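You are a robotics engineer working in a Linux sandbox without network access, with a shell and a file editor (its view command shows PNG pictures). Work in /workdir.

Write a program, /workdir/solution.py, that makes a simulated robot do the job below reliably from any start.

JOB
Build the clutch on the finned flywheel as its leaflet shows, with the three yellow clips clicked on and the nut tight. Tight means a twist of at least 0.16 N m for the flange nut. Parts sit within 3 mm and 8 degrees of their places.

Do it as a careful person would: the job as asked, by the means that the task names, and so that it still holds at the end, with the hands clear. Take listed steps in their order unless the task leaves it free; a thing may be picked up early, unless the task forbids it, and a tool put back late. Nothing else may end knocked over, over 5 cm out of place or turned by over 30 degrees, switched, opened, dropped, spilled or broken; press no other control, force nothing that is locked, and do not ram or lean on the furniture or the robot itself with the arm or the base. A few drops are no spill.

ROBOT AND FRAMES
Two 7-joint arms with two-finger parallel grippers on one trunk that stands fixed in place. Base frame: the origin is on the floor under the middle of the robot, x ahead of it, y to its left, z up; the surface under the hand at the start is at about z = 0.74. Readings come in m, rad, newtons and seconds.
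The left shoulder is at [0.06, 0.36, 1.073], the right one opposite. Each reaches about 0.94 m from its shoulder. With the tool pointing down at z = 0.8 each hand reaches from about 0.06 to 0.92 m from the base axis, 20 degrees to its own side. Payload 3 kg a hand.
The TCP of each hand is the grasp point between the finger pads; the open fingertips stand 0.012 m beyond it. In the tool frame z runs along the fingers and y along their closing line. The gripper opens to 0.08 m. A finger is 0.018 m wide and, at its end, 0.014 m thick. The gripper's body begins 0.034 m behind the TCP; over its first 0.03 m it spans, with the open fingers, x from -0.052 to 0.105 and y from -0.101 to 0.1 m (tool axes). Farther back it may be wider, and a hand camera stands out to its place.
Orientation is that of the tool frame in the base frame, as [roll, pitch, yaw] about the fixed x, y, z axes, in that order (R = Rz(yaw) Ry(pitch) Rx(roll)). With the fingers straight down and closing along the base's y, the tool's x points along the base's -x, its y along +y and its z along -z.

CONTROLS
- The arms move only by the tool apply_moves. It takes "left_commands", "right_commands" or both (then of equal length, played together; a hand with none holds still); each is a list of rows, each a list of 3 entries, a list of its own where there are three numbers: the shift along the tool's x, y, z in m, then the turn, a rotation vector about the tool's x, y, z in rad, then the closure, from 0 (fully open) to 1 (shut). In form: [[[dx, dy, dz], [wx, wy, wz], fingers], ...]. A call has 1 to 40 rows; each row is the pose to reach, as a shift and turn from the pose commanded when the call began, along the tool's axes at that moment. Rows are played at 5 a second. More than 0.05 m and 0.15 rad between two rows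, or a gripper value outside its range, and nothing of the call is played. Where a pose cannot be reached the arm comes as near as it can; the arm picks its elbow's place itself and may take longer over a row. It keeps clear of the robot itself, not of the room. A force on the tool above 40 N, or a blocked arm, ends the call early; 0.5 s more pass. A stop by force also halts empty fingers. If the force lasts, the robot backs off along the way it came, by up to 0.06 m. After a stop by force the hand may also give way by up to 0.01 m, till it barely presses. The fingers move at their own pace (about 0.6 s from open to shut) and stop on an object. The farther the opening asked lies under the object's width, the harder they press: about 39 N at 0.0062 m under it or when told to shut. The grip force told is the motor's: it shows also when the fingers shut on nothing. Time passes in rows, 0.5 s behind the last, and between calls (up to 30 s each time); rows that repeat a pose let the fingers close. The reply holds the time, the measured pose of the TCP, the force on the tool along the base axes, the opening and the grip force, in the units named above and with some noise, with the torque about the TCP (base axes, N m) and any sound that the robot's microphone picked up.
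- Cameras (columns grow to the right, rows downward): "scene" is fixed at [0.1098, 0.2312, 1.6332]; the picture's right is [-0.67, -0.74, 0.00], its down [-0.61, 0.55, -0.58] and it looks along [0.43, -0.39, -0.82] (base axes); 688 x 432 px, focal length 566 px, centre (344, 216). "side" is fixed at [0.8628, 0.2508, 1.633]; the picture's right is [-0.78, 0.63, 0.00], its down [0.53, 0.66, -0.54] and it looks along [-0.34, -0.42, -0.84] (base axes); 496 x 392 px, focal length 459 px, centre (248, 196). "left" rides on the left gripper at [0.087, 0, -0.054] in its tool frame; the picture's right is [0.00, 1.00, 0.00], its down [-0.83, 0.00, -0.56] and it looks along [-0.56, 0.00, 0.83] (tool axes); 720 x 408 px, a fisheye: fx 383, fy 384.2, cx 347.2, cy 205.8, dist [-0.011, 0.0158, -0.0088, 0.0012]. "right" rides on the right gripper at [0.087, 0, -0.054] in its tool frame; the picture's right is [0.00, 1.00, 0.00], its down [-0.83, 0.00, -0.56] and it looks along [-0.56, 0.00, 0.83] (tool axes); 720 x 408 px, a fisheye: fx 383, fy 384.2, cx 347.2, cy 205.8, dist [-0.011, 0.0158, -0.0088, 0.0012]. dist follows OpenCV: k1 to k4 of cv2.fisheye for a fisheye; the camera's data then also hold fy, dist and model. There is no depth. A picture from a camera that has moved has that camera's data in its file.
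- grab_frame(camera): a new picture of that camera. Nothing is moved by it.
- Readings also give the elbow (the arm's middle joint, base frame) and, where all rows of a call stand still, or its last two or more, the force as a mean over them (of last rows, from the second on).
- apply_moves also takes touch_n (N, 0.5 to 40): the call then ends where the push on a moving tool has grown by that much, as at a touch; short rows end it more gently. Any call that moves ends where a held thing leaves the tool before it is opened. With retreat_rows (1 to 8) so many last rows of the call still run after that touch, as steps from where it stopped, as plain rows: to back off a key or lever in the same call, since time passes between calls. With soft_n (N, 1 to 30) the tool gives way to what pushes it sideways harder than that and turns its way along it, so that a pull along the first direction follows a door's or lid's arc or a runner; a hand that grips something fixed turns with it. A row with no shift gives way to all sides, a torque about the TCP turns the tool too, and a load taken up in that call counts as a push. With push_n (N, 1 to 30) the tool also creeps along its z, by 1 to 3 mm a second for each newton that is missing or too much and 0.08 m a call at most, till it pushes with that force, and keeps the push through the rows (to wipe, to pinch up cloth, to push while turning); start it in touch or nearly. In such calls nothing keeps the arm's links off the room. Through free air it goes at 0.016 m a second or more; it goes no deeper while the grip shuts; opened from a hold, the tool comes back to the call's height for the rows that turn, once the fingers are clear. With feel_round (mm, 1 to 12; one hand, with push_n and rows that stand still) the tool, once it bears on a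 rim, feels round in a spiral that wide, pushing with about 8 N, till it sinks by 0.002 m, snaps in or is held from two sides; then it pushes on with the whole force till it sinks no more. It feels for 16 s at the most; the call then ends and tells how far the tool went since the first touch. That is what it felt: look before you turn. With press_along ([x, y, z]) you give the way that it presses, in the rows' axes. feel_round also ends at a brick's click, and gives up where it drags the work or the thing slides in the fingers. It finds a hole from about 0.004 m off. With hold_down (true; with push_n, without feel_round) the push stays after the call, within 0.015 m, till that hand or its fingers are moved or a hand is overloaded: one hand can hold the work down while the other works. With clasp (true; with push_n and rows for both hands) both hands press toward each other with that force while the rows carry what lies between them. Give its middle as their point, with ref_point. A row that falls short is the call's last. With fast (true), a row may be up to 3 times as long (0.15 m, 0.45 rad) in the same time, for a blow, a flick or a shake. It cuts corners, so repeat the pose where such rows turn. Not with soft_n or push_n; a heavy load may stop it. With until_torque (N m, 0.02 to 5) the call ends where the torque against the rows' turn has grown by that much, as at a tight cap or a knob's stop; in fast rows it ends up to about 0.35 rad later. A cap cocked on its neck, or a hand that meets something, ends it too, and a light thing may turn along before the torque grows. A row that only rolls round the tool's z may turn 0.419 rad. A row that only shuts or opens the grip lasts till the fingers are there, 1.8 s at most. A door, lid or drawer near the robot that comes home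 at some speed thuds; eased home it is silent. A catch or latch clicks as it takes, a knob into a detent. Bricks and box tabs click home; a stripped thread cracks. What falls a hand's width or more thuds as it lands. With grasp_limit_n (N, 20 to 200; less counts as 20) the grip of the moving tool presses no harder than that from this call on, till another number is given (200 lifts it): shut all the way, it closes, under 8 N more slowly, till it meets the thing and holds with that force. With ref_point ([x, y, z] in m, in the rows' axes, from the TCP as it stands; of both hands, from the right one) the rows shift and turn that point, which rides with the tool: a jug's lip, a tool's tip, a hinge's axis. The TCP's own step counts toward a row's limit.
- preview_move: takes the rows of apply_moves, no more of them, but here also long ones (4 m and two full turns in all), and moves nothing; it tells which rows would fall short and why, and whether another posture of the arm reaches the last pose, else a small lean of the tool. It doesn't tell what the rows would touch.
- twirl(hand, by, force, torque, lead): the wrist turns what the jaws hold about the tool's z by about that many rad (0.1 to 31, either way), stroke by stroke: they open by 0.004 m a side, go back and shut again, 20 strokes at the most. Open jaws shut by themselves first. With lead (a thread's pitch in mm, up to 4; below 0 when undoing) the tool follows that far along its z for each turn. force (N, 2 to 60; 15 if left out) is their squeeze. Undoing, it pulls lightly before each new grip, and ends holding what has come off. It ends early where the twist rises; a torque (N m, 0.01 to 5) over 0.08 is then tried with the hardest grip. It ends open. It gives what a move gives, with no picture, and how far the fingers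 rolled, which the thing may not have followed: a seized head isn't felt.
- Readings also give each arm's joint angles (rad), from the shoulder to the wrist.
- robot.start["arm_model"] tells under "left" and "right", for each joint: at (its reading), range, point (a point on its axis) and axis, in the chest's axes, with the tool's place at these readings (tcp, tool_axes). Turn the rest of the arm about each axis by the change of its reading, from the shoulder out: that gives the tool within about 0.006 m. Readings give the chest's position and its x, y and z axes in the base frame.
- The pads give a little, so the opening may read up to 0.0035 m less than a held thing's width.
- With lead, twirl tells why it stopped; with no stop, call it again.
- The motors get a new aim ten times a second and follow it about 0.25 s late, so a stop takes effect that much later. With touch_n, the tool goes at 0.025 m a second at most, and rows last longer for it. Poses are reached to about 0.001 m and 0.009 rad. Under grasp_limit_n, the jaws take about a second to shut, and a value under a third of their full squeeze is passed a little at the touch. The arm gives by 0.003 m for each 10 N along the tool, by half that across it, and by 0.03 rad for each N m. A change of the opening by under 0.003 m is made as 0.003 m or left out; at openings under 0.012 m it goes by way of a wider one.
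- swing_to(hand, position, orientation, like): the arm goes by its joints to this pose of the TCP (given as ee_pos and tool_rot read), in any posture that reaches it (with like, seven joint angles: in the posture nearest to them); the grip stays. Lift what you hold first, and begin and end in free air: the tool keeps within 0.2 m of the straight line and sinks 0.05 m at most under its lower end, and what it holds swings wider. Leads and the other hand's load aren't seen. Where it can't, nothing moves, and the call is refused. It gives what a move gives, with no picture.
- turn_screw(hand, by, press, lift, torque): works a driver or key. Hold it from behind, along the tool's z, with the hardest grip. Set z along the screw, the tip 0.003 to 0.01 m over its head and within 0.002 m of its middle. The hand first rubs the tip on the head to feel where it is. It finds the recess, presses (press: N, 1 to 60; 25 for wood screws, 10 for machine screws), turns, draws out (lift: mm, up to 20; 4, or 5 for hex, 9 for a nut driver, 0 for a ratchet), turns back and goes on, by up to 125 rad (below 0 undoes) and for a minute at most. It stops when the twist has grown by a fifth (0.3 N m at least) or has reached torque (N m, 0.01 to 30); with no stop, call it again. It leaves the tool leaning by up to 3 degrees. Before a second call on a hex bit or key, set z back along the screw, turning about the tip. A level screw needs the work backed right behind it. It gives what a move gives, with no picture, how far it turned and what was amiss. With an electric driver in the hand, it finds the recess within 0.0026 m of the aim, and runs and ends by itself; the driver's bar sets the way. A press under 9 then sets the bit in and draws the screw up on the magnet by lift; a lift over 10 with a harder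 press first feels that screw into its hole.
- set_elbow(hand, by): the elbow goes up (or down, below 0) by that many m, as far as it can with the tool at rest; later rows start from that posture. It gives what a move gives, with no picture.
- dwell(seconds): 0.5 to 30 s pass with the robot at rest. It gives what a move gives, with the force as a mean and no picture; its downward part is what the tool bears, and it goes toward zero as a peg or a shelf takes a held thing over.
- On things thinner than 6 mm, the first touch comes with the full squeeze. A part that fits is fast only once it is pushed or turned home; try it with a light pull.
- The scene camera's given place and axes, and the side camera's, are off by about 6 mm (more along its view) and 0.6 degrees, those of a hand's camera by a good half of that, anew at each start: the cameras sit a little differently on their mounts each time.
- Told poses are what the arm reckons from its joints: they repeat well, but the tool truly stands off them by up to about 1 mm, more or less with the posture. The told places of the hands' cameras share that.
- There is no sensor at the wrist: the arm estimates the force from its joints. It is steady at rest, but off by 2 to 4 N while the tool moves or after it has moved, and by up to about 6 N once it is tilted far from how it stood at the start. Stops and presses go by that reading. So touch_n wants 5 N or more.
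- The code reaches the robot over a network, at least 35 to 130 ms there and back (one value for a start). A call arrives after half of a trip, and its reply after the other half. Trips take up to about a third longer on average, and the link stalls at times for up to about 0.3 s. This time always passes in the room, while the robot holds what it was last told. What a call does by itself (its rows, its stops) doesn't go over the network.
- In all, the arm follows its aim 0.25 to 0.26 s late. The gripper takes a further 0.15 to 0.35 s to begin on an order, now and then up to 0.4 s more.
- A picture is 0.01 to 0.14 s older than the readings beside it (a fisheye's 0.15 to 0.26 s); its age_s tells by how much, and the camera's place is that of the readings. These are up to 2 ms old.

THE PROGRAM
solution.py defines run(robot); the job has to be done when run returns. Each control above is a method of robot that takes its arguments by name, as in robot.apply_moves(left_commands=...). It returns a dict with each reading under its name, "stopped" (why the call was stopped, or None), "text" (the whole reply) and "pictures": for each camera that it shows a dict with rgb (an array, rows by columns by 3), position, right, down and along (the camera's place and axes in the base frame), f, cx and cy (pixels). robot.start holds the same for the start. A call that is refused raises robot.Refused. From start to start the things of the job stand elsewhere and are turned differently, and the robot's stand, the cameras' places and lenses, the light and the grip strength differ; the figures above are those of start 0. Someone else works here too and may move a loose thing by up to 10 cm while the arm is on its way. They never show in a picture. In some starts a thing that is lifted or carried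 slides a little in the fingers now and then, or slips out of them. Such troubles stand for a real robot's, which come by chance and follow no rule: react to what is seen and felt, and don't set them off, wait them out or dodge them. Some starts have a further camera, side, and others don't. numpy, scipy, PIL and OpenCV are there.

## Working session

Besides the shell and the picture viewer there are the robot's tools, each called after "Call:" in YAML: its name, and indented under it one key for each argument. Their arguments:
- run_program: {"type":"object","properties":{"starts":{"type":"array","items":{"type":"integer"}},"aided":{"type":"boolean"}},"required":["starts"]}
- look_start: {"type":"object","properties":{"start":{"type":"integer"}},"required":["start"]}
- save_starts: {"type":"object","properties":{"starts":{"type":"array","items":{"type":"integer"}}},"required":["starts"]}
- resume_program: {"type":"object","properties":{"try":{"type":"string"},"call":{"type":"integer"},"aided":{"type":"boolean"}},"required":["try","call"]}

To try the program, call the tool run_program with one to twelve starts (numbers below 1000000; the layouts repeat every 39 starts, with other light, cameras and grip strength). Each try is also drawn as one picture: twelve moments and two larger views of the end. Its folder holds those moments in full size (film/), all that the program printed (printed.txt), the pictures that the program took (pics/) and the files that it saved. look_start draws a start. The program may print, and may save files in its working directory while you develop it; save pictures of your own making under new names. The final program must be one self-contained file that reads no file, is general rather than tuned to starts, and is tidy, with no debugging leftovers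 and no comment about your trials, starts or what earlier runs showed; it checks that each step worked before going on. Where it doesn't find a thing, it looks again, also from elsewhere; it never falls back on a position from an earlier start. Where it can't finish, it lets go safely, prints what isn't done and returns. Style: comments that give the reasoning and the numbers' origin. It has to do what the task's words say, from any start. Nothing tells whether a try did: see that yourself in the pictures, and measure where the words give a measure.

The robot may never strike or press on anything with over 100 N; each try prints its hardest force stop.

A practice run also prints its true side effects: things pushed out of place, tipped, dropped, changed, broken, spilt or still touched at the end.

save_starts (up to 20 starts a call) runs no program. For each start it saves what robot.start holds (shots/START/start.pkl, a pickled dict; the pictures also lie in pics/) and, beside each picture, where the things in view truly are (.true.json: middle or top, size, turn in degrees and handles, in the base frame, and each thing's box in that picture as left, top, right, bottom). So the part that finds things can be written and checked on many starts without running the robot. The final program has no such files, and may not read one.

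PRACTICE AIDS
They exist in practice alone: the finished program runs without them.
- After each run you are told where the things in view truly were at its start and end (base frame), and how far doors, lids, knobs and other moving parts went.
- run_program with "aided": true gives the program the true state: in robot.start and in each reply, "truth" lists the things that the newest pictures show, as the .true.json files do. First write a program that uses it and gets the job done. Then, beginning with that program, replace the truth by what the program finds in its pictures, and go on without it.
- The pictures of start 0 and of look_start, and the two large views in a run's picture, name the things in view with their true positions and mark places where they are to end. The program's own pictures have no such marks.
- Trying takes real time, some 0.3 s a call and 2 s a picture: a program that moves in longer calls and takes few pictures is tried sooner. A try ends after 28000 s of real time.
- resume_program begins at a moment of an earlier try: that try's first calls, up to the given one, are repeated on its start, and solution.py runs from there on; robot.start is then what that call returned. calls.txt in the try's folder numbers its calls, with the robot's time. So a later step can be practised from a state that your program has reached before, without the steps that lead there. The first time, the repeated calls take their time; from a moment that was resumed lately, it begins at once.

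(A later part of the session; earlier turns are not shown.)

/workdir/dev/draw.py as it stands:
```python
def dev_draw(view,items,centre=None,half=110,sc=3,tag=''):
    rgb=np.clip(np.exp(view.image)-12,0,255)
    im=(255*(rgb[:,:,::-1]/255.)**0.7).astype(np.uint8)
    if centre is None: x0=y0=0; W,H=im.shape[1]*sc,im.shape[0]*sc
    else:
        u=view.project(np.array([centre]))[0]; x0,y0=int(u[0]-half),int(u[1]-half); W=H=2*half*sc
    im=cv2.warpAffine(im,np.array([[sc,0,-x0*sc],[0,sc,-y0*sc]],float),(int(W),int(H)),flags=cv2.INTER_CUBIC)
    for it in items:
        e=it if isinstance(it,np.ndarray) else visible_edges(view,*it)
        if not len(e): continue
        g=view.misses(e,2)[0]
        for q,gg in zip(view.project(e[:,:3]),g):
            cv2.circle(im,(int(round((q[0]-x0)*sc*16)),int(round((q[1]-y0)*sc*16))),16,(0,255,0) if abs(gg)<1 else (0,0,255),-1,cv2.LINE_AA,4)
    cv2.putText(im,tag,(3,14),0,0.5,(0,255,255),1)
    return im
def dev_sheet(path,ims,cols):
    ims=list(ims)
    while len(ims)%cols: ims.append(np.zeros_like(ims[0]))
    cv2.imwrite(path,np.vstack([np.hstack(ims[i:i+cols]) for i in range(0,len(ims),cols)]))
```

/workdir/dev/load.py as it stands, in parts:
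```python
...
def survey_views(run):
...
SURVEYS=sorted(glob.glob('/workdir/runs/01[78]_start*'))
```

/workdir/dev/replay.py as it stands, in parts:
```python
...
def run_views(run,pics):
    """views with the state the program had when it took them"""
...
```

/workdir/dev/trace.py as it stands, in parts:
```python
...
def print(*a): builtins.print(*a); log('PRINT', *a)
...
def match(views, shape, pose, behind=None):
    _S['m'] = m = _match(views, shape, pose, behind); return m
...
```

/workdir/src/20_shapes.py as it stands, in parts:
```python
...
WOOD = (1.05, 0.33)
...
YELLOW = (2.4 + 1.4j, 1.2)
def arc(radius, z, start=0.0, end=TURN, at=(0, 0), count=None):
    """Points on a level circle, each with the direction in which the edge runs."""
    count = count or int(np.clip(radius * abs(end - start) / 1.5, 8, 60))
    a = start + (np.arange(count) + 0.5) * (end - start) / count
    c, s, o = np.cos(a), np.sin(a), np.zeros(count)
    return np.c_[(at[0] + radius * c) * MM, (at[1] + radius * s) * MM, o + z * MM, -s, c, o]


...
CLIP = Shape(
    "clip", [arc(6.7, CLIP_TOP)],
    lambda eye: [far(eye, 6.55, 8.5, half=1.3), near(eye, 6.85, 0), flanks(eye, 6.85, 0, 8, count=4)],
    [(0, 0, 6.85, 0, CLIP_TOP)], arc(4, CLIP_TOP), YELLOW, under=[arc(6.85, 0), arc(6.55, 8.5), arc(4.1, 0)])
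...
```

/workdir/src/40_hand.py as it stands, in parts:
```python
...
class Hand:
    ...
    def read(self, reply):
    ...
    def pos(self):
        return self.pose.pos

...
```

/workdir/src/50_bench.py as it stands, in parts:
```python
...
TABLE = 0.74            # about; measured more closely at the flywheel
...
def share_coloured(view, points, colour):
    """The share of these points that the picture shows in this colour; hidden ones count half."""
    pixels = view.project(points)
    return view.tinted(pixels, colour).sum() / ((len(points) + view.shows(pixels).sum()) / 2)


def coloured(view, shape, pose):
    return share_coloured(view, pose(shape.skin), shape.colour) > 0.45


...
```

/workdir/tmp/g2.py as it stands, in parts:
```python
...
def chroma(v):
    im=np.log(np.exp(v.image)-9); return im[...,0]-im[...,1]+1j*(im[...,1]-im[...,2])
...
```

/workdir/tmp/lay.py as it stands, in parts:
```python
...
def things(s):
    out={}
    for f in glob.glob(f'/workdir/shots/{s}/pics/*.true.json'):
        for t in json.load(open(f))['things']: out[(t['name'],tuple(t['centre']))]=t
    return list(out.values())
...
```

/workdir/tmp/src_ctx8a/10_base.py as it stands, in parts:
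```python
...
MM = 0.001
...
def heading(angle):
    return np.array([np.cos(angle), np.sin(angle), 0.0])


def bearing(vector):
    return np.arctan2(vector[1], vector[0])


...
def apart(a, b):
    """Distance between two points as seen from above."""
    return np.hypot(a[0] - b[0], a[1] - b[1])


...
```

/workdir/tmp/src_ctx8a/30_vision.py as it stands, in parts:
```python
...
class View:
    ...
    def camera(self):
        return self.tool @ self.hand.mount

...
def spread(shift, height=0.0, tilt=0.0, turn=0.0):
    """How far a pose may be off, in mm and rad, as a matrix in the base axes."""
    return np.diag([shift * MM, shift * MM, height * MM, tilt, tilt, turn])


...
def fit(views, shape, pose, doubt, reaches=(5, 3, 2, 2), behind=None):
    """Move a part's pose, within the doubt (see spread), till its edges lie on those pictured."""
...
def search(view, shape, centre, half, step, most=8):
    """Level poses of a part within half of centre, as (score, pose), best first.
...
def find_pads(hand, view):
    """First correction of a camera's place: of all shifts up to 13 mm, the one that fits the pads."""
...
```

```bash
cd /workdir && sed -n 400,750p src/70_job.py
```

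```text
        self.worker = hand = (able or by_nearness)[0]
        if not able or any(in_the_way(bench, part, self.hands) is flywheel for part in bench.loose):
            self.fetch(flywheel, flywheel.middle, self.suits_flywheel)
        self.use(hand)
        hand.set_jaws(WIDE)
        views = []
        for i, turn in enumerate((-0.7,) if hand in self.calibrated else (-0.7, -2.1, 0.7, 2.1)):
            yaw = hand.mid_yaw(flywheel.middle) - hand.out * turn
            self.travel(hand, flywheel.middle + (0.1 + 0.04 * (i == 0)) * UP + 0.015 * heading(yaw), yaw)
            views.append(hand.look())
            if i == 0:
                self.locate_flywheel(views[0])
        if hand not in self.calibrated:
            flywheel.pose = calibrate(hand, views, flywheel.shape, flywheel.pose)
            if match(views, flywheel.shape, flywheel.pose) < 0.55:
                raise Trouble("the pictures of the flywheel do not agree")
            bench.level = flywheel.pose.pos[2]
            self.calibrated.append(hand)

    def suits_flywheel(self, flywheel):
        """A place that stays good even if the flywheel is set down 10 mm off."""
        return (can_work(self.bench, self.worker, flywheel.middle + (0.01, 0, 0))
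                and not any(in_the_way(self.bench, part, self.hands) is flywheel for part in self.bench.loose))

    def fetch(self, part, near, suits):
        """Bring a part to where the working hand can take it upright, with either hand and leaning if need be."""
        self.fetches += 1
        if self.fetches % 12 == 0:
            raise Trouble("moving parts about does not help")
        for examined in (False, True):
            options = grips(self.bench, part, self.hands, LEANS)
            if not options:
                raise Trouble(f"no hand can get at the {part.shape.name}")
            grip = min(options, key=lambda pair: pair[0] + 0.3 * (pair[1].hand is not self.worker))[1]
            if not examined:
                self.examine(part, grip)
        self.take(part, grip)
        self.put_down(grip.hand, near, suits)

    def mount(self, shape):
        """Get one more part of this kind onto the flywheel, or at least nearer to it."""
        bench, hand = self.bench, self.worker
        parts = [part for part in bench.loose if part.shape is shape]
        if bench.missing(shape):
            self.tip_flywheel()         # it may have fallen onto that
            raise Trouble(f"a {shape.name} was not to be seen on the table")
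        part = min(parts, key=lambda p: (not straight_on(bench, p, hand), apart(p.middle, bench.flywheel.middle)))
        plan = straight_on(bench, part, hand)
        if plan:
            self.examine(part, plan[0])
            plan = straight_on(bench, part, hand)
        if not plan:
            other = in_the_way(bench, part, self.hands)
            if other is bench.flywheel:
                return self.fetch(other, other.middle, self.suits_flywheel)
            if other:
                return self.fetch(other, self.staging(), lambda p: straight_on(bench, p, hand))
            return self.fetch(part, self.staging(), lambda p: straight_on(bench, p, hand))
        grip, seat = plan
        self.take(part, grip)
        bench.loose.remove(part)
        hand.snapped = False
        insert = {SHIM: self.drop_shim, SHOE: self.lower_shoe, CLIP: self.click_clip,
                  BUSH: self.lower_bush, DRUM: self.lower_drum, NUT: self.start_nut}[shape]
        self.bring_over(seat)
        for _ in range(3):
            if insert(self.line_up(seat)):
                self.release(hand, hand.opening + 8 * MM)
                bench.note(pending=(shape, seat))
                if not self.make_sure(shape, seat):
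                    raise Trouble(f"the {shape.name} is not on its seat")
                return
        raise Trouble(f"the {shape.name} would not go on")

    def tip_flywheel(self):
        """Tip it over its rim, so that what lies loose on it slides off. Seated parts stay on their pins."""
        bench, hand, flywheel = self.bench, self.worker, self.bench.flywheel
        obstacles = bench.obstacles(flywheel)

        def stance(grip, lean):
            pos, yaw, _ = grip.stance(flywheel)
            rim = flywheel.middle + DISC.radius * heading(yaw)
            return rim + tool_axes(yaw, lean) @ tool_axes(yaw).T @ (pos - rim), yaw, lean

        def rate(cost, grip):
            # What slides off lands 25 mm beyond the rim. It gets by best where no pivot pin stands.
            pos, yaw, lean = stance(grip, SLOPE)
            landing = flywheel.middle + (DISC.radius + 0.025) * heading(yaw)
            if not hand.reaches(pos, yaw, lean) or np.linalg.norm(bench.bare - landing, axis=1).min() > 0.02:
                return np.inf
            return (cost + effort(hand, obstacles, pos, yaw, lean, 0.012) + abs(wrap(yaw - flywheel.yaw - 1.7, TURN / 3))
                    + 100 * max(0.04 - np.linalg.norm((obstacles - landing)[:, :2], axis=1).min(), 0)
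                    + sum(2 + 2 * np.cos(yaw - earlier) for earlier in self.tipped))

        cost, grip = min(((rate(*pair), pair[1]) for pair in grips(bench, flywheel, [hand], [0.0])),
                         key=lambda pair: pair[0], default=(np.inf, None))
        if cost == np.inf:
            return self.fetch(flywheel, self.staging(), self.suits_flywheel)
        self.take(flywheel, grip)
        self.tipped.append(hand.yaw)
        self.go(hand, *stance(grip, 0.0), pace=0.005)
        for leans in (np.linspace(0, SLOPE, 11), np.linspace(SLOPE, 0, 16)):
            hand.follow([stance(grip, lean) for lean in leans])
            self.check(hand, stance(grip, leans[-1])[0])
        self.release(hand, grip.hold.opening)

    def measure_flywheel(self, view):
        flywheel, shape = self.bench.flywheel, self.bench.flywheel.shape
        start = Pose.flat(np.append(flywheel.middle[:2], self.bench.level), flywheel.yaw)
        flywheel.pose = fit([view], shape, start, spread(2, 0.2, 0, 0.03), (8, 5, 3, 2, 2))
        if match([view], shape, flywheel.pose) < 0.45:
            self.locate_flywheel(view)

    def aim(self, seat):
        """The TCP's place with the load on its seat, its place with the load 3 mm over the pin or stud, and the yaw."""
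        load, target = self.worker.load, self.bench.flywheel.pose @ seat
        shape = load.part.shape
        yaw = seat_yaw(self.bench, shape, seat, load.grip)[1]
        if shape is SHOE:
            yaw += wrap(target.yaw - (Pose(axes=tool_axes(yaw)) @ load.held).yaw)
        goal = load.tcp_for(target.pos, yaw)
        top = PIVOT_TOP if shape in (SHIM, SHOE, CLIP) else STUD_TOP
        return goal, np.append(goal[:2], self.bench.level + (top + 3) * MM + load.hang(0.0)), yaw

    def bring_over(self, seat):
        """Carry the load to beside the flywheel, see there whether it has slid, and go straight in to above its seat."""
        bench, hand = self.bench, self.worker
        shape, centre = hand.load.part.shape, bench.flywheel.middle
        middle = (bench.flywheel.pose @ seat)(shape.middle)
        outward = heading(bearing((middle if shape in (SHIM, SHOE, CLIP) else hand.pos) - centre))
        _, above, yaw = self.aim(seat)
        beside = self.carry(hand, above + (beside_flywheel(shape) - apart(middle, centre)) * outward + 2 * MM * UP, yaw)
        bench.pending = (shape, seat)       # should it slip out from here on, it may well land on its seat
        if beside:
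            view = hand.look()
            self.measure_load(hand, view)
            self.measure_flywheel(view)
            _, above, yaw = self.aim(seat)
            self.rise(hand, above[2] + 4 * MM)
            self.go(hand, np.append(above[:2], hand.pos[2]), yaw, pace=0.012)
        else:
            self.travel(hand, above, yaw)

    def line_up(self, seat):
        """Bring the load exactly over the pin or stud that it goes onto. Returns the TCP's place once it is seated.

        Part and flywheel are measured in the same picture, so that what is left of the camera's error cancels.
        """
        hand = self.worker
        self.rise(hand, self.aim(seat)[1][2])
        for _ in range(4):
            view = hand.look()
            self.measure_load(hand, view)
            self.measure_flywheel(view)
            goal, above, yaw = self.aim(seat)
            low = hand.pos[2] < above[2] + 6 * MM
            if low and apart(goal, hand.pos) < 0.4 * MM and abs(yaw - hand.yaw) < 0.012:
                break
            if not low or apart(goal, hand.pos) > 1.5 * MM or abs(yaw - hand.yaw) > 0.008:
                self.go(hand, np.append(goal[:2], max(hand.pos[2], above[2])), yaw)
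            if not low:
                self.go(hand, above, pace=0.005, touch_n=8)
            hand.settle(above)
        return goal

    def lower(self, pos, pace=0.002, touch_n=6):
        """Go down to pos till something is felt; returns by how much the hand stays above it."""
        self.worker.move(np.append(self.worker.pos[:2], pos[2]), pace=pace, touch_n=touch_n)
        self.check_load(self.worker)
        return self.worker.pos[2] - pos[2]

    def drop_shim(self, goal):
        # The fingertips stop 2 mm over the guide pins; the shim falls the rest of the way down its pivot.
        self.lower((self.bench.level + 33 * MM + TIP) * UP)
        return self.worker.pos[2] - goal[2] < (PIVOT_TOP - DISC_TOP - 1.5) * MM

    def lower_shoe(self, goal):
        # 2.5 mm above its seat the gripper's body is still 3 mm clear of the stud.
        # The pivot's chamfer guides it the last half millimetre, which takes some 6 N.
        short = self.lower(goal + 2.5 * MM * UP, touch_n=13)
        if short > 1.5 * MM:
            self.worker.ease()
        # A fingertip that meets the next shoe stops it 5 mm short, but on both its pins. On top of the guide it is 7 mm.
        return short < 5.8 * MM

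    def click_clip(self, goal):
        hand = self.worker
        # It meets its pin 3.5 mm above the seat, and snaps on at 25 N or less.
        if self.lower(goal, 0.001, 5) > 5 * MM:
            return False
        for force in (27, 30):
            if not hand.snapped:
                hand.press(force, 14)
                hand.ease()
        return True

    def lower_bush(self, goal):
        hand = self.worker
        if self.lower(goal, 0.003, 10) > 26 * MM:
            return False
        hand.press(20, 10)
        hand.ease()
        return True

    def lower_drum(self, goal):
        hand = self.worker
        # Its bore meets the bush 18 mm above the seat, and may be a push fit on it.
        if self.lower(goal, 0.003) > 21 * MM:
            return False
        hand.press(28, 16)
        hand.ease()
        return True

    def start_nut(self, goal):
        # The stud's tip enters it by 3 mm before the thread begins, 7.5 mm above the seat.
        if self.lower(goal, 0.001, 5) > 9.5 * MM:
            return False
        self.worker.roll(STROKE, LEAD * STROKE)
        return True

    def find_on_seat(self, shape, seat, yaw=None):
        """The pose, on the flywheel, of a part that is on its seat or up to 18 mm above it; else None.

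        yaw is the turn of a nut or drum, if that is known.
        """
        view, flywheel = self.worker.look(), self.bench.flywheel
        self.measure_flywheel(view)
        behind, poses = (assembly(self.bench.seated), flywheel.pose), []
        for height in np.arange(0, 19, 2) * MM:
            pose = flywheel.pose @ seat.nudged(np.r_[height * UP, 0, 0, 0])
            if shape in (DRUM, NUT):
                pose = turn_to_match([view], shape, pose) if yaw is None else Pose.flat(pose.pos, yaw)
            poses.append(fit([view], shape, pose, spread(0.3, 2, 0.02, 0.05 * bool(shape.period)), behind=behind))
        pose = max(poses, key=lambda p: match([view], shape, p, behind))
        if match([view], shape, pose, behind) > 0.6 and coloured(view, shape, pose):
            return flywheel.pose.inverse() @ pose

    def make_sure(self, shape, seat):
        """See that the part is home, else bring it home; then note it there."""
        bench, hand = self.bench, self.worker
        self.use(hand)
        # A clip that has not clicked stands only 2 mm proud. Unless it was heard to snap, it is pushed once more.
        unsure = shape is CLIP and not hand.snapped
        for attempt in range(4):
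            yaw = hand.mid_yaw(bench.flywheel.middle) + STROKE / 2 if shape is NUT else hand.yaw
            if attempt:
                yaw += 0.7 * np.sign(hand.mid_yaw(bench.flywheel.middle) - yaw)
            self.travel(hand, bench.flywheel.middle + 0.11 * UP + 0.015 * heading(yaw), yaw)
            found = self.find_on_seat(shape, seat)
            if not found and attempt:
                bench.note(pending=None)
                return False
            if not found:
                continue
            if shape is NUT:
                found = self.screw_down(found, seat)
            # A shim that hangs on its pin is taken down by the shoe.
            if shape in (SHIM, NUT) or found.pos[2] - seat.pos[2] < 2 * MM and found.tilt < 0.07 and not unsure:
                bench.note(seated=(shape, Pose.flat(np.append(found.pos[:2], seat.pos[2]), found.yaw)))
                self.fetches = 0
                return True
            self.push_home(shape, found)
            unsure = False
        raise Trouble(f"the {shape.name} does not go home")

    def push_home(self, shape, found):
        """Push with the fingertips on a part that stands proud of its seat."""
        bench, hand = self.bench, self.worker
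        # Where the fingertips go, and how far apart: on the drum's web and the bush's shoulder, else shut on top.
        point, opening = {DRUM: ((0, 0, DRUM_WEB), 40), BUSH: ((0, 0, 12.5), 23), CLIP: ((0, 0, CLIP_TOP), 0),
                          SHOE: ((*27 * heading(0.7)[:2], SHOE_TOP), 0)}[shape]
        tips = (bench.flywheel.pose @ found)(np.array(point) * MM)
        yaw = bearing(bench.flywheel.middle - tips) if shape in (CLIP, SHOE) else hand.yaw + np.pi / 2
        hand.set_jaws(opening * MM)
        self.travel(hand, tips, hand.wound(yaw, tips))
        self.lower(tips + TIP * UP, 0.004)
        hand.press(28 if shape in (CLIP, DRUM) else 15, 14)
        hand.ease()
        self.release(hand, 30 * MM + opening * MM)

    def screw_down(self, nut, seat):
        """Turn the nut stroke by stroke till it is tight. Poses are on the flywheel."""
        bench, hand = self.bench, self.worker
        hand.set_jaws(30 * MM)
        idle = []
        for _ in range(18):
            top_yaw, there = hand.mid_yaw(bench.flywheel.middle) + STROKE / 2, bench.flywheel.pose @ nut
            yaw = top_yaw + wrap(there.yaw + np.pi / 2 - top_yaw, TURN / 6)
            self.go(hand, there.pos + (5 * MM + TIP) * UP, yaw, pace=0.005)
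            self.grip_nut()
            idle.append(hand.torque[2])
            if nut.pos[2] - seat.pos[2] > 2.5 * MM:
                hand.roll(STROKE, LEAD * STROKE)
            elif self.pull_tight(np.median(idle)):
                self.release(hand, 30 * MM)
                return nut
            hand.set_jaws(30 * MM)
            hand.roll(np.round((hand.yaw - top_yaw) / (TURN / 6)) * TURN / 6)
            nut = self.find_on_seat(NUT, seat, hand.yaw + np.pi / 2)
            if not nut:
                raise Trouble("the nut is not to be seen on the stud")
        raise Trouble("the nut does not get tight")

    def grip_nut(self):
        """Shut the jaws on the flats. On the corners, 22 mm apart, their width tells how far to turn, but not which way."""
        hand = self.worker
        for way in (1, -1, 1, -1):
            hand.set_jaws(0.0)
            width = hand.opening + 0.5 * MM         # what the pads give
            if 17 * MM < width < 19.7 * MM:
                return
            hand.set_jaws(30 * MM)
            hand.roll(way * (TURN / 12 - np.arccos(min(width / (22 * MM), 1))))
        raise Trouble("the jaws do not meet the nut's flats")

    def pull_tight(self, idle):
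        """One more stroke; True if it took enough twist. idle is what the torque reads with no load.

        The flywheel stands loose and turns along at 0.1 N m. Pushed onto the table with
        15 N it holds about 0.4 N m, and its slipping then keeps the thread from harm.
        """
        hand = self.worker
        hand.roll(STROKE - 0.3, step=0.13, wait=6, push_n=15, until_torque=0.3)
        # After a long stroke the reading is off by up to 0.2 N m, after a short and slow one by 0.06.
        hand.roll(0.2, step=0.03, wait=6, push_n=15)
        twist = hand.torque[2] - idle
        hand.roll(-0.01)
        hand.ease()
        return twist > TIGHT + 0.08


def run(robot):
    job = Job(robot)
    try:
        job.build()
        print("The clutch is built.")
    except (Trouble, robot.Refused) as trouble:
        job.let_go()
        missing = [f"{len(seats) - job.bench.count_seated(shape)} x {shape.name}"
                   for shape, seats in SEATS.items() if job.bench.count_seated(shape) < len(seats)]
        print(f"Given up, as {trouble}. Not done: {', '.join(missing)}.")
    for hand in job.hands:
        try:
            job.park(hand)
        except (Trouble, robot.Refused) as trouble:
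            print(f"While drawing back: {trouble}.")
```

```bash
cd /workdir && cat dev/build.sh dev/trace.py dev/replay.py dev/offline.py; cat dev/sum.sh dev/fal.sh; cat tmp/lay.py; ls runs | tail -30; df -h . | tail -1
```

```text
#!/bin/bash
# build.sh extra.py ... : core + extras -> solution.py
cd /workdir; cat src/[1-8]*.py "$@" > solution.py; python3 -m py_compile solution.py


# ---- development tracing ----
import json, functools, time, traceback, builtins
np.set_printoptions(suppress=True, linewidth=250)
_LOG = open('log.txt', 'w', buffering=1); _VIEWS = open('views.jsonl', 'w', buffering=1)
_S = dict(depth=0, n=0, pic=0, t=0, truth=[], known={}, job=None)
def log(*a): builtins.print('%4d %5.0f' % (_S['n'], _S['t']), ' ' * _S['depth'], *a, file=_LOG)
def print(*a): builtins.print(*a); log('PRINT', *a)
def mm(v): return np.round(np.array(v) * 1000, 1)
def ps(p): return '%s y%.1f t%.2f' % (mm(p.pos - [0, 0, 0.74]), np.degrees(p.yaw), p.tilt)
_KNOWN = ('hardest press', 't:', 'left_', 'right_', 'chest', 'left joints', 'right joints', 'stops so far', 'truth')
class _Robot:
    def __init__(s, r): s.r = r; s.start = r.start; s.Refused = r.Refused
    def __getattr__(s, k):
        def call(**kw):
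            rep = getattr(s.r, k)(**kw); _S['n'] += 1; _S['t'] = rep.get('t', _S['t'])
            if k == 'grab_frame':
                _S['pic'] += 1; _S['truth'] = rep.get('truth', [])
                for t in _S['truth']:
                    old = _S['known'].setdefault(t['name'], [])
                    if not any(np.linalg.norm(np.array(o) - t['centre']) < 0.004 for o in old):
                        old.append(t['centre'])
                        if _S['pic'] > 12 and t['centre'][2] < 0.775 + 0.03 * ('flywheel' in t['name']): log('   truth new', t['name'], t['centre'], t['yaw'], t['tilt'])
            elif k != 'dwell':
                side = 'left' if 'left_commands' in kw or kw.get('hand') == 'left' else 'right'
                opts = {a: b for a, b in kw.items() if 'commands' not in a} if k != 'swing_to' else 'swing'
                extra = [l[:110] for l in rep['text'].split('\n') if not l.startswith(_KNOWN)]
                log('.', side[0], mm(np.array(rep[side + '_ee_pos']) - [0, 0, 0.74]), 'o%.1f' % (1000 * rep[side + '_opening']), 'F', rep[side + '_contact_force'], 'Tz', rep[side + '_torque'][2], 'e%d' % (1000 * rep[side + '_elbow'][1]), opts or '', extra or '')
            return rep
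        return call
def _wrap(cls, name, before=None, after=None):
    f = getattr(cls, name)
    @functools.wraps(f)
    def g(*a, **k):
        if before: log(name, before(*a, **k))
        _S['depth'] += 1
        try: r = f(*a, **k)
        finally: _S['depth'] -= 1
        if after: log(name + ' ->', after(r, *a, **k))
        return r
    setattr(cls, name, g)
_match = match
def match(views, shape, pose, behind=None):
    _S['m'] = m = _match(views, shape, pose, behind); return m
def _tr(shape, p):
    c = [t for t in _S['truth'] if shape.name in t['name']]
    if not c: return ''
    mid = p(shape.middle + [0, 0, shape.height / 2]); t = min(c, key=lambda t: np.linalg.norm(t['centre'] - mid))
    return 'TRUTH-est %s tilt %s' % (mm(t['centre'] - mid).round(0), t['tilt'])
def _look(r, h):
    j = _S['job']; b = j.bench; P = lambda p: (p.pos.tolist(), p.axes.tolist())
    _VIEWS.write(json.dumps(dict(pic=_S['pic'], call=_S['n'], side=h.side, opening=h.opening, pose=P(h.pose), mount=P(h.mount), told=P(h.told_mount), wood=h.wood and (h.wood.real, h.wood.imag), level=b.level,
        fw=b.flywheel and P(b.flywheel.pose), seated=[(s.name, P(p)) for s, p in b.seated], pending=b.pending and (b.pending[0].name, P(b.pending[1])), loose=[(p.shape.name, P(p.pose)) for p in b.loose], rack=b.rack and P(b.rack.pose), load=h.load and (h.load.part.shape.name, P(h.load.held)), truth=_S['truth'])) + '\n')
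    return 'pic %d yaw %.2f lean %.2f elbow %s' % (_S['pic'], h.yaw, h.lean, h.elbow.round(2))
_g = lambda g, part: '%s %s %s yaw %.2f lean %.2f feel %d' % (part.shape.name, ps(part.pose), g.hand.side, g.stance(part)[1], g.lean, g.hold.feel)
_wrap(Hand, 'look', None, _look)
_wrap(Handler, 'survey', lambda j, **k: k, lambda r, j, **k: 'fw %s; ' % ps(j.bench.flywheel.pose) + '; '.join('%s %s' % (p.shape.name, mm(p.middle[:2]).round()) for p in j.bench.loose))
_wrap(Bench, 'map_out', None, lambda r, b, v: np.savez('map.npz', fixtures=b.fixtures, bare=b.bare))
_wrap(Handler, 'look_at_shims', None, lambda r, j: ps(j.bench.rack.pose))
_wrap(Bench, 'find_rest', None, lambda r, b, v, s: '%s m%.2f %s' % (ps(r), match(v, SHIM, r), _tr(SHIM, r)))
_wrap(Handler, 'locate', None, lambda r, j, v, p, *a: '%s %s %s m%.2f %s' % (r, p.shape.name, ps(p.pose), _S['m'], _tr(p.shape, p.pose)))
_wrap(Handler, 'examine', lambda j, p, g: _g(g, p))
_wrap(Handler, 'take', lambda j, p, g: _g(g, p))
_wrap(Handler, 'put_down', lambda j, h, *a: h.load.part.shape.name)
_ml = Handler.measure_load
def _measure_load(j, h, v):
    import copy; w = copy.copy(v); w.clear = v.clear.copy(); l = h.load; sh = l.part.shape; old = l.held
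    try: _ml(j, h, v)
    finally: log('load', sh.name, mm(l.held(sh.middle)), 'shift', mm(l.held(sh.middle) - old(sh.middle)), 'tilt %.2f m%.2f' % ((v.tool @ l.held).tilt, _match([w], sh, v.tool @ l.held)), _tr(sh, v.tool @ l.held))
Handler.measure_load = _measure_load
_wrap(Job, 'prepare', lambda j: '', lambda r, j: '%s fw %s m%.2f mount %s' % (j.worker.side, ps(j.bench.flywheel.pose), _S['m'], mm(j.worker.mount.pos - j.worker.told_mount.pos)))
_wrap(Handler, 'study', lambda j, pl, sh, *a: '%s %s' % ([s.name for s in sh], mm(pl[:2])), lambda p, *a: p and '%s %s ax %s %s' % (p.shape.name, ps(p.pose), p.pose.axes[:, 2].round(2), _tr(p.shape, p.pose)))
_faw = find_any_way
def find_any_way(views, shape, spot):
    r = _faw(views, shape, spot); log('  any_way', shape.name, mm(spot[:2]), ps(r[0].pose), 'merit %.2f m%.2f' % (r[1], _match(views, shape, r[0].pose))); _S['m'] = r[1]; return r
_wrap(Handler, 'route', None, lambda r, *a: (len(r[0]), r[1]))
_wrap(Handler, 'carry', None, lambda r, *a: r)
_wrap(Handler, 'find_fallen', lambda j: 'spots %s' % ([mm(x[:2]).round().tolist() for x in j.bench.spots]))
_wrap(Job, 'tip_flywheel', lambda j: '')
_wrap(Job, 'push_home', lambda j, s, f: s.name)
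_wrap(Job, 'fetch', lambda j, p, *a: p.shape.name)
_wrap(Job, 'mount', lambda j, s: '======== ' + s.name)
_wrap(Job, 'measure_flywheel', None, lambda r, j, *a: '%s m%.2f' % (ps(j.bench.flywheel.pose), _S['m']))
_wrap(Job, 'line_up', lambda j, s: '', lambda r, j, s: 'goal %s off %s' % (mm(r - [0, 0, 0.74]), mm(j.worker.pos - r)))
_wrap(Job, 'lower', None, lambda r, *a, **k: mm(r))
_wrap(Job, 'find_on_seat', None, lambda r, j, sh, seat, *a: '%s %s m%.2f %s' % (sh.name, r and '%s y%.1f t%.2f' % (mm(r.pos - seat.pos), np.degrees(r.yaw - seat.yaw), r.tilt), _S['m'], r and _tr(sh, j.bench.flywheel.pose @ r)))
_wrap(Job, 'pull_tight', lambda j, i: i, lambda r, *a: r)
_wrap(Job, 'make_sure', lambda j, s, seat: s.name)
_init = Job.__init__
def _jinit(j, robot): _init(j, robot); _S['job'] = j
Job.__init__ = _jinit
_run = run
def run(robot):
    try: _run(_Robot(robot))
    except Exception: log(traceback.format_exc()); builtins.print(traceback.format_exc()[-600:])
exec(open('/workdir/dev/load.py').read())
SH={s.name:s for s in (FLYWHEEL,SHIM,SHOE,CLIP,BUSH,DRUM,NUT,RACK)}
_P=lambda p: Pose(p[0],np.array(p[1]))
def run_views(run,pics):
    """views with the state the program had when it took them"""
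    rows={d['pic']:d for d in map(json.loads,open(run+'/views.jsonl'))}
    pngs=[p for p in sorted(glob.glob(run+'/pics/*.png'),key=lambda p:int(os.path.basename(p).split('_')[0])) if not os.path.basename(p).startswith('000_')]
    out=[]
    for n in (pics if pics is not None else rows):
        d=rows[n]; h=FakeHand(d); h.mount=_P(d['mount']); h.pose=_P(d['pose']); h.wood=d['wood'] and complex(*d['wood'])
        v=View(h,read_pic(pngs[n-1])); v.d=d; v.name=str(n)
        v.seated=[(SH[s],_P(p)) for s,p in d['seated']]; v.fw=d['fw'] and _P(d['fw']); v.loose=[Part(SH[s],_P(p)) for s,p in d['loose']]
        v.load=d['load'] and (SH[d['load'][0]],v.tool@_P(d['load'][1])); v.rack=d['rack'] and Part(RACK,_P(d['rack'])); out.append(v)
    return out
exec(open('/workdir/dev/replay.py').read())
class _R:
    Refused=RuntimeError
    def __init__(s): s.start=pickle.load(open('/workdir/shots/0/start.pkl','rb'))
def job_at(run,pic):
    v=run_views('runs/'+run,[pic])[0]; d=v.d; job=Job(_R()); b=job.bench
    b.level=d['level']; b.seated=v.seated; b.flywheel=Part(assembly(b.seated),v.fw); b.loose=v.loose; b.rack=v.rack
    z=np.load('runs/%s/map.npz'%run); b.fixtures,b.bare=z['fixtures'],z['bare']; job.worker=job.hands[d['side']=='right']
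    return job,v
def pic_at(run,call):
    return min(d['pic'] for d in map(json.loads,open('runs/%s/views.jsonl'%run)) if d['call']>=call)
#!/bin/bash
# sum.sh run_dir : short story of a try
grep 'PRINT\|mount =\|lower ->\|find_on_seat\|fetch\|study ->\|tip_fly\|push_home\|carry -> False\|Traceback\|pull_tight ->' runs/$1/log.txt | sed 's/  */ /g; s/mount ======== /== /; s/find_on_seat -> //; s/TRUTH-est /T/' | cut -c1-${2:-120}
#!/bin/bash
grep 'PRINT\|find_fallen\|study ->\|take \|locate -> .* clip\|locate -> False\|tip_fly\| load ' runs/$1/log.txt | sed 's/  */ /g; s/TRUTH-est /T/; s/ feel [01]//; s/locate -> /L /; s/study -> /S /' | cut -c1-${2:-120}
import json,glob,numpy as np
np.set_printoptions(suppress=True,linewidth=200)
def things(s):
    out={}
    for f in glob.glob(f'/workdir/shots/{s}/pics/*.true.json'):
        for t in json.load(open(f))['things']: out[(t['name'],tuple(t['centre']))]=t
    return list(out.values())
if __name__=='__main__':
  for s in range(39):
    T=things(s); g=lambda n:[t for t in T if t['name']==n]
    cap=sorted(g('valve cap'),key=lambda t:t['centre'][1]); 
    f=g('finned flywheel')[0]['centre']; r=lambda c,y:round(np.hypot(c[0]-0.06,c[1]-y),2)
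    sh=sorted(g('copper shim'),key=lambda t:t['centre'][1])
    print(s,'fw',f[:2],r(f,-0.36),r(f,0.36),'dx',round(cap[0]['centre'][0]-0.595,3) if cap else None,'|',[(t['centre'][0],t['centre'][1],int(t['centre'][2]*1000-740),t['tilt']) for t in sh],r(sh[0]['centre'],-0.36) if sh else '',r(sh[-1]['centre'],0.36) if sh else '')
032_start44
032_start46
033_start39
033_start40
033_start46
033_start48
033_start58
033_start74
034_start39
034_start40
034_start46
034_start48
035_start40
036_start40
037_start44
037_start46
038_start41
038_start44
039_start84
039_start86
039_start88
039_start89
039_start90
039_start92
040_start100
040_start101
040_start88
040_start93
040_start95
040_start98
/dev/vda        252G  5.0G   77G   7% /
```

```bash
cd /workdir && ls runs/*/views.jsonl | sed 's/runs.//; s/.views.jsonl//' | tr '\n' ' '; echo; cat dev/load.py; ls tmp/*.py dev; grep -n "survey" runs/040_start88/log.txt | head -6 | cut -c1-400
```

```text
019_start40 019_start46 021_start40 021_start46 022_start40 022_start46 023_start40 024_start42 024_start43 025_start42 025_start43 026_start40 027_start40 028_start41 028_start44 029_start44 030_start44 031_start44 032_start40 032_start41 032_start44 032_start46 033_start39 033_start40 033_start46 033_start48 033_start58 033_start74 034_start39 034_start40 034_start46 034_start48 035_start40 036_start40 037_start44 037_start46 038_start41 038_start44 039_start84 039_start86 039_start88 039_start89 039_start90 039_start92 040_start100 040_start101 040_start88 040_start93 040_start95 040_start98 
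import pickle,glob,sys,os,json,time
for f in sorted(glob.glob('/workdir/src/[1-8]*.py'))+['/workdir/dev/draw.py']: exec(compile(open(f).read(),f,'exec'))
np.set_printoptions(suppress=True,linewidth=200,precision=4)
class FakeHand:
    def __init__(s,d): s.told_mount=s.mount=Pose(*map(np.array,d['told'])); s.opening=d['opening']; s.side=d['side']
def load_views(pattern,hands=None):
    hands={} if hands is None else hands; out=[]
    for f in sorted(glob.glob(pattern)):
        d=pickle.load(open(f,'rb')); h=hands.setdefault(d['side'],FakeHand(d)); h.opening=d['opening']
        if 'mount' in d and not hasattr(h,'own'): h.mount=Pose(*d['mount'])
        h.pose=Pose(d['pos'],d['axes'])
        v=View(h,d['pic']); v.name=os.path.basename(f)[:-4]; v.d=d; out.append(v)
    return out
def read_pic(png):
    j=json.load(open(png[:-4]+'.json')); j['rgb']=cv2.imread(png)[:,:,::-1].copy(); return j
def survey_views(run):
    info=json.load(open(run+'/info.json')); pngs=[p for p in sorted(glob.glob(run+'/pics/*.png')) if '000_' not in p]
    hands={}; out=[]
    for d,png in zip(info['views'],pngs):
        new=d['side'] not in hands; h=hands.setdefault(d['side'],FakeHand(d)); h.opening=d['opening']; pic=read_pic(png)
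        h.pose=camera_pose(pic)@Pose(*map(np.array,d['told'])).inverse(); v=View(h,pic); v.name=png[-13:-4]; out.append(v)
    for side in hands:
        mine=[v for v in out if v.hand.side==side]; find_pads(hands[side],min(mine,key=lambda v:v.tool.pos[0])); hands[side].wood=np.median(np.vstack([v.chroma[v.clear>0] for v in mine]),axis=0)@(1,1j)
    return out,info['things']
SURVEYS=sorted(glob.glob('/workdir/runs/01[78]_start*'))
tmp/a.py
tmp/c1.py
tmp/c2.py
tmp/c3.py
tmp/c4.py
tmp/e1.py
tmp/e2.py
tmp/e3.py
tmp/e4.py
tmp/e5.py
tmp/elb.py
tmp/f1.py
tmp/f2.py
tmp/f3.py
tmp/f4.py
tmp/f5.py
tmp/f6.py
tmp/f7.py
tmp/fall.py
tmp/g1.py
tmp/g2.py
tmp/g3.py
tmp/g4.py
tmp/g5.py
tmp/g6.py
tmp/h1.py
tmp/h2.py
tmp/h3.py
tmp/h4.py
tmp/i1.py
tmp/j1.py
tmp/j2.py
tmp/j3.py
tmp/j4.py
tmp/j5.py
tmp/k1.py
tmp/k2.py
tmp/k3.py
tmp/k4.py
tmp/k5.py
tmp/l.py
tmp/lay.py
tmp/layout.py
tmp/lc.py
tmp/map.py
tmp/n.py
tmp/overview.py
tmp/reach.py
tmp/res.py
tmp/sw.py
tmp/v.py

dev:
ba.py
build.sh
draw.py
exp10.py
exp3.py
exp4.py
exp5.py
exp6.py
exp7.py
exp8.py
exp9.py
explib.py
explib2.py
fal.sh
geo.py
load.py
mont.py
offline.py
offs.py
replay.py
res.py
resume.py
sum.sh
trace.py
2:   0     0   survey {}
46:  40    41   survey -> fw [ 642.7 -251.     0. ] y66.0 t0.00; drum [ 690. -435.]; bush [ 736. -354.]; shoe [453.   8.]; shoe [ 437. -322.]; shoe [719. -52.]; nut [ 606. -362.]; clip [ 533. -208.]; clip [ 761. -454.]; clip [585. 245.]; shim [ 592. -104.]; shim [595. -16.]; shim [598. -43.]
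456: 325   392   survey {}
501: 366   438   survey -> fw [ 644.8 -251.4    0.6] y78.0 t0.00; drum [ 688. -434.]; bush [ 735. -354.]; nut [ 603. -360.]
502: 366   438   survey {'again': True}
588: 448   528   survey -> fw [ 644.1 -250.4    0.6] y78.0 t0.00; drum [ 689. -434.]; bush [ 735. -353.]; nut [ 603. -361.]
```

```bash
cd /workdir && cat > tmp/m1.py <<'E'
exec(open('/workdir/dev/replay.py').read())
sys.path.insert(0,'/workdir/tmp'); import lay
def truth(s,name): return [t['centre'] for t in lay.things(s%39) if name in t['name']]
def sets():
    for r in SURVEYS:
        v,th=survey_views(r); yield r[-11:],v,[t['centre'] for t in th if 'clip' in t['name']]
    for r in sorted(glob.glob('/workdir/runs/0[34][039]_start*')):
        if not os.path.exists(r+'/views.jsonl') or r.endswith(('030_start44',)): continue
        vs=run_views(r,list(range(1,13)))
        last=run_views(r,[13])[0]
        for side in ('left','right'):
            mine=[v for v in vs if v.hand.side==side]; h=mine[0].hand; h.mount=h.told_mount; find_pads(h,mine[0]); w=np.median(np.vstack([v.chroma[v.clear>0] for v in mine]),axis=0)@(1,1j)
            for v in mine: v.hand.mount=h.mount; v.hand.wood=w
        yield r[-12:],vs,truth(int(r.split('start')[1]),'clip')
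if __name__=='__main__':
  out=[]
  for name,views,tr in sets():
    for i,view in enumerate(views):
        ahead = view.camera.pos + 0.13 * heading(bearing(view.camera.axes[:, 2]))
        for score,pose in search(view,CLIP,np.append(ahead[:2],TABLE),0.25,MM,12):
            pose=fit([view],CLIP,pose,spread(2,turn=0.05),(3,2,2))
            around = arc(CLIP.radius / MM + 8, 0)[:, :3] + pose(CLIP.middle)
            if coloured(view,CLIP,pose):
                d=min(apart(pose.pos,t) for t in tr)
                out.append(dict(run=name,view=i,pos=pose.pos[:2].round(3).tolist(),d=round(d,3),score=round(score,2),m=round(match([view],CLIP,pose),2),wood=round(share_coloured(view,around,WOOD),2),yel=round(share_coloured(view,around,YELLOW),2),off=round(abs(pose.pos-ahead)[:2].max(),3)))
  pickle.dump(out,open('tmp/m1.pkl','wb'))
E
time python3 tmp/m1.py; python3 - <<'E'
import pickle,numpy as np
o=pickle.load(open('/workdir/tmp/m1.pkl','rb'))
bad=[x for x in o if x['d']>0.015 and x['wood']>0.2 and x['score']*x['m']>0.25]
print(len(o),len(bad))
for x in sorted(bad,key=lambda x:-x['score']*x['m'])[:25]: print(x)
E
```

```text
704 119
{'run': '/039_start86', 'view': 8, 'pos': [0.729, -0.083], 'd': np.float64(0.213), 'score': np.float64(0.99), 'm': np.float64(1.0), 'wood': np.float64(0.47), 'yel': np.float64(0.17), 'off': np.float64(0.087)}
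{'run': '/039_start88', 'view': 7, 'pos': [0.742, -0.355], 'd': np.float64(0.1), 'score': np.float64(0.99), 'm': np.float64(1.0), 'wood': np.float64(0.43), 'yel': np.float64(0.45), 'off': np.float64(0.074)}
{'run': '018_start58', 'view': 10, 'pos': [0.494, -0.102], 'd': np.float64(0.098), 'score': np.float64(0.98), 'm': np.float64(1.0), 'wood': np.float64(0.48), 'yel': np.float64(0.38), 'off': np.float64(0.058)}
{'run': '/040_start88', 'view': 7, 'pos': [0.742, -0.355], 'd': np.float64(0.1), 'score': np.float64(0.98), 'm': np.float64(1.0), 'wood': np.float64(0.43), 'yel': np.float64(0.43), 'off': np.float64(0.075)}
{'run': '/033_start40', 'view': 8, 'pos': [0.725, 0.063], 'd': np.float64(0.143), 'score': np.float64(0.99), 'm': np.float64(0.93), 'wood': np.float64(0.27), 'yel': np.float64(0.42), 'off': np.float64(0.154)}
{'run': '017_start40', 'view': 8, 'pos': [0.726, 0.064], 'd': np.float64(0.142), 'score': np.float64(0.99), 'm': np.float64(0.9), 'wood': np.float64(0.27), 'yel': np.float64(0.43), 'off': np.float64(0.154)}
{'run': '018_start57', 'view': 7, 'pos': [0.752, -0.313], 'd': np.float64(0.125), 'score': np.float64(0.99), 'm': np.float64(0.9), 'wood': np.float64(0.5), 'yel': np.float64(0.38), 'off': np.float64(0.064)}
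{'run': '/040_start98', 'view': 5, 'pos': [0.594, -0.278], 'd': np.float64(0.079), 'score': np.float64(0.99), 'm': np.float64(0.87), 'wood': np.float64(0.23), 'yel': np.float64(0.63), 'off': np.float64(0.072)}
{'run': '/033_start39', 'view': 5, 'pos': [0.558, -0.314], 'd': np.float64(0.181), 'score': np.float64(0.98), 'm': np.float64(0.87), 'wood': np.float64(0.25), 'yel': np.float64(0.52), 'off': np.float64(0.034)}
{'run': '017_start40', 'view': 9, 'pos': [0.737, 0.063], 'd': np.float64(0.138), 'score': np.float64(0.97), 'm': np.float64(0.87), 'wood': np.float64(0.25), 'yel': np.float64(0.62), 'off': np.float64(0.154)}
{'run': '018_start66', 'view': 8, 'pos': [0.88, -0.146], 'd': np.float64(0.058), 'score': np.float64(0.96), 'm': np.float64(0.87), 'wood': np.float64(0.22), 'yel': np.float64(0.6), 'off': np.float64(0.07)}
{'run': '/039_start92', 'view': 7, 'pos': [0.794, -0.19], 'd': np.float64(0.126), 'score': np.float64(0.99), 'm': np.float64(0.8), 'wood': np.float64(0.23), 'yel': np.float64(0.63), 'off': np.float64(0.156)}
{'run': '/040_start98', 'view': 6, 'pos': [0.583, -0.277], 'd': np.float64(0.085), 'score': np.float64(0.99), 'm': np.float64(0.8), 'wood': np.float64(0.5), 'yel': np.float64(0.36), 'off': np.float64(0.098)}
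{'run': '/033_start58', 'view': 10, 'pos': [0.494, -0.102], 'd': np.float64(0.098), 'score': np.float64(0.98), 'm': np.float64(0.8), 'wood': np.float64(0.48), 'yel': np.float64(0.4), 'off': np.float64(0.058)}
{'run': '018_start63', 'view': 8, 'pos': [0.888, -0.121], 'd': np.float64(0.108), 'score': np.float64(0.97), 'm': np.float64(0.8), 'wood': np.float64(0.22), 'yel': np.float64(0.6), 'off': np.float64(0.072)}
{'run': '/040_start95', 'view': 3, 'pos': [0.756, 0.09], 'd': np.float64(0.119), 'score': np.float64(0.96), 'm': np.float64(0.8), 'wood': np.float64(0.27), 'yel': np.float64(0.47), 'off': np.float64(0.081)}
{'run': '/039_start84', 'view': 4, 'pos': [0.443, -0.324], 'd': np.float64(0.149), 'score': np.float64(0.99), 'm': np.float64(0.77), 'wood': np.float64(0.22), 'yel': np.float64(0.58), 'off': np.float64(0.03)}
{'run': '017_start52', 'view': 1, 'pos': [0.781, 0.086], 'd': np.float64(0.244), 'score': np.float64(0.95), 'm': np.float64(0.8), 'wood': np.float64(0.27), 'yel': np.float64(0.53), 'off': np.float64(0.095)}
{'run': '/033_start46', 'view': 10, 'pos': [0.542, -0.116], 'd': np.float64(0.149), 'score': np.float64(0.98), 'm': np.float64(0.77), 'wood': np.float64(0.23), 'yel': np.float64(0.45), 'off': np.float64(0.03)}
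{'run': '/033_start74', 'view': 7, 'pos': [0.884, -0.178], 'd': np.float64(0.079), 'score': np.float64(0.98), 'm': np.float64(0.77), 'wood': np.float64(0.25), 'yel': np.float64(0.68), 'off': np.float64(0.171)}
{'run': '/033_start58', 'view': 11, 'pos': [0.506, -0.101], 'd': np.float64(0.096), 'score': np.float64(0.97), 'm': np.float64(0.77), 'wood': np.float64(0.25), 'yel': np.float64(0.42), 'off': np.float64(0.094)}
{'run': '/040_start95', 'view': 2, 'pos': [0.766, 0.091], 'd': np.float64(0.126), 'score': np.float64(0.97), 'm': np.float64(0.77), 'wood': np.float64(0.25), 'yel': np.float64(0.6), 'off': np.float64(0.081)}
{'run': '/039_start90', 'view': 5, 'pos': [0.56, -0.357], 'd': np.float64(0.185), 'score': np.float64(0.99), 'm': np.float64(0.73), 'wood': np.float64(0.25), 'yel': np.float64(0.52), 'off': np.float64(0.003)}
{'run': '/040_start95', 'view': 8, 'pos': [0.755, 0.114], 'd': np.float64(0.14), 'score': np.float64(0.99), 'm': np.float64(0.73), 'wood': np.float64(0.28), 'yel': np.float64(0.55), 'off': np.float64(0.202)}
{'run': '017_start46', 'view': 10, 'pos': [0.542, -0.116], 'd': np.float64(0.149), 'score': np.float64(0.98), 'm': np.float64(0.73), 'wood': np.float64(0.25), 'yel': np.float64(0.43), 'off': np.float64(0.03)}
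real	0m48.740s
user	0m49.203s
sys	0m1.054s
```

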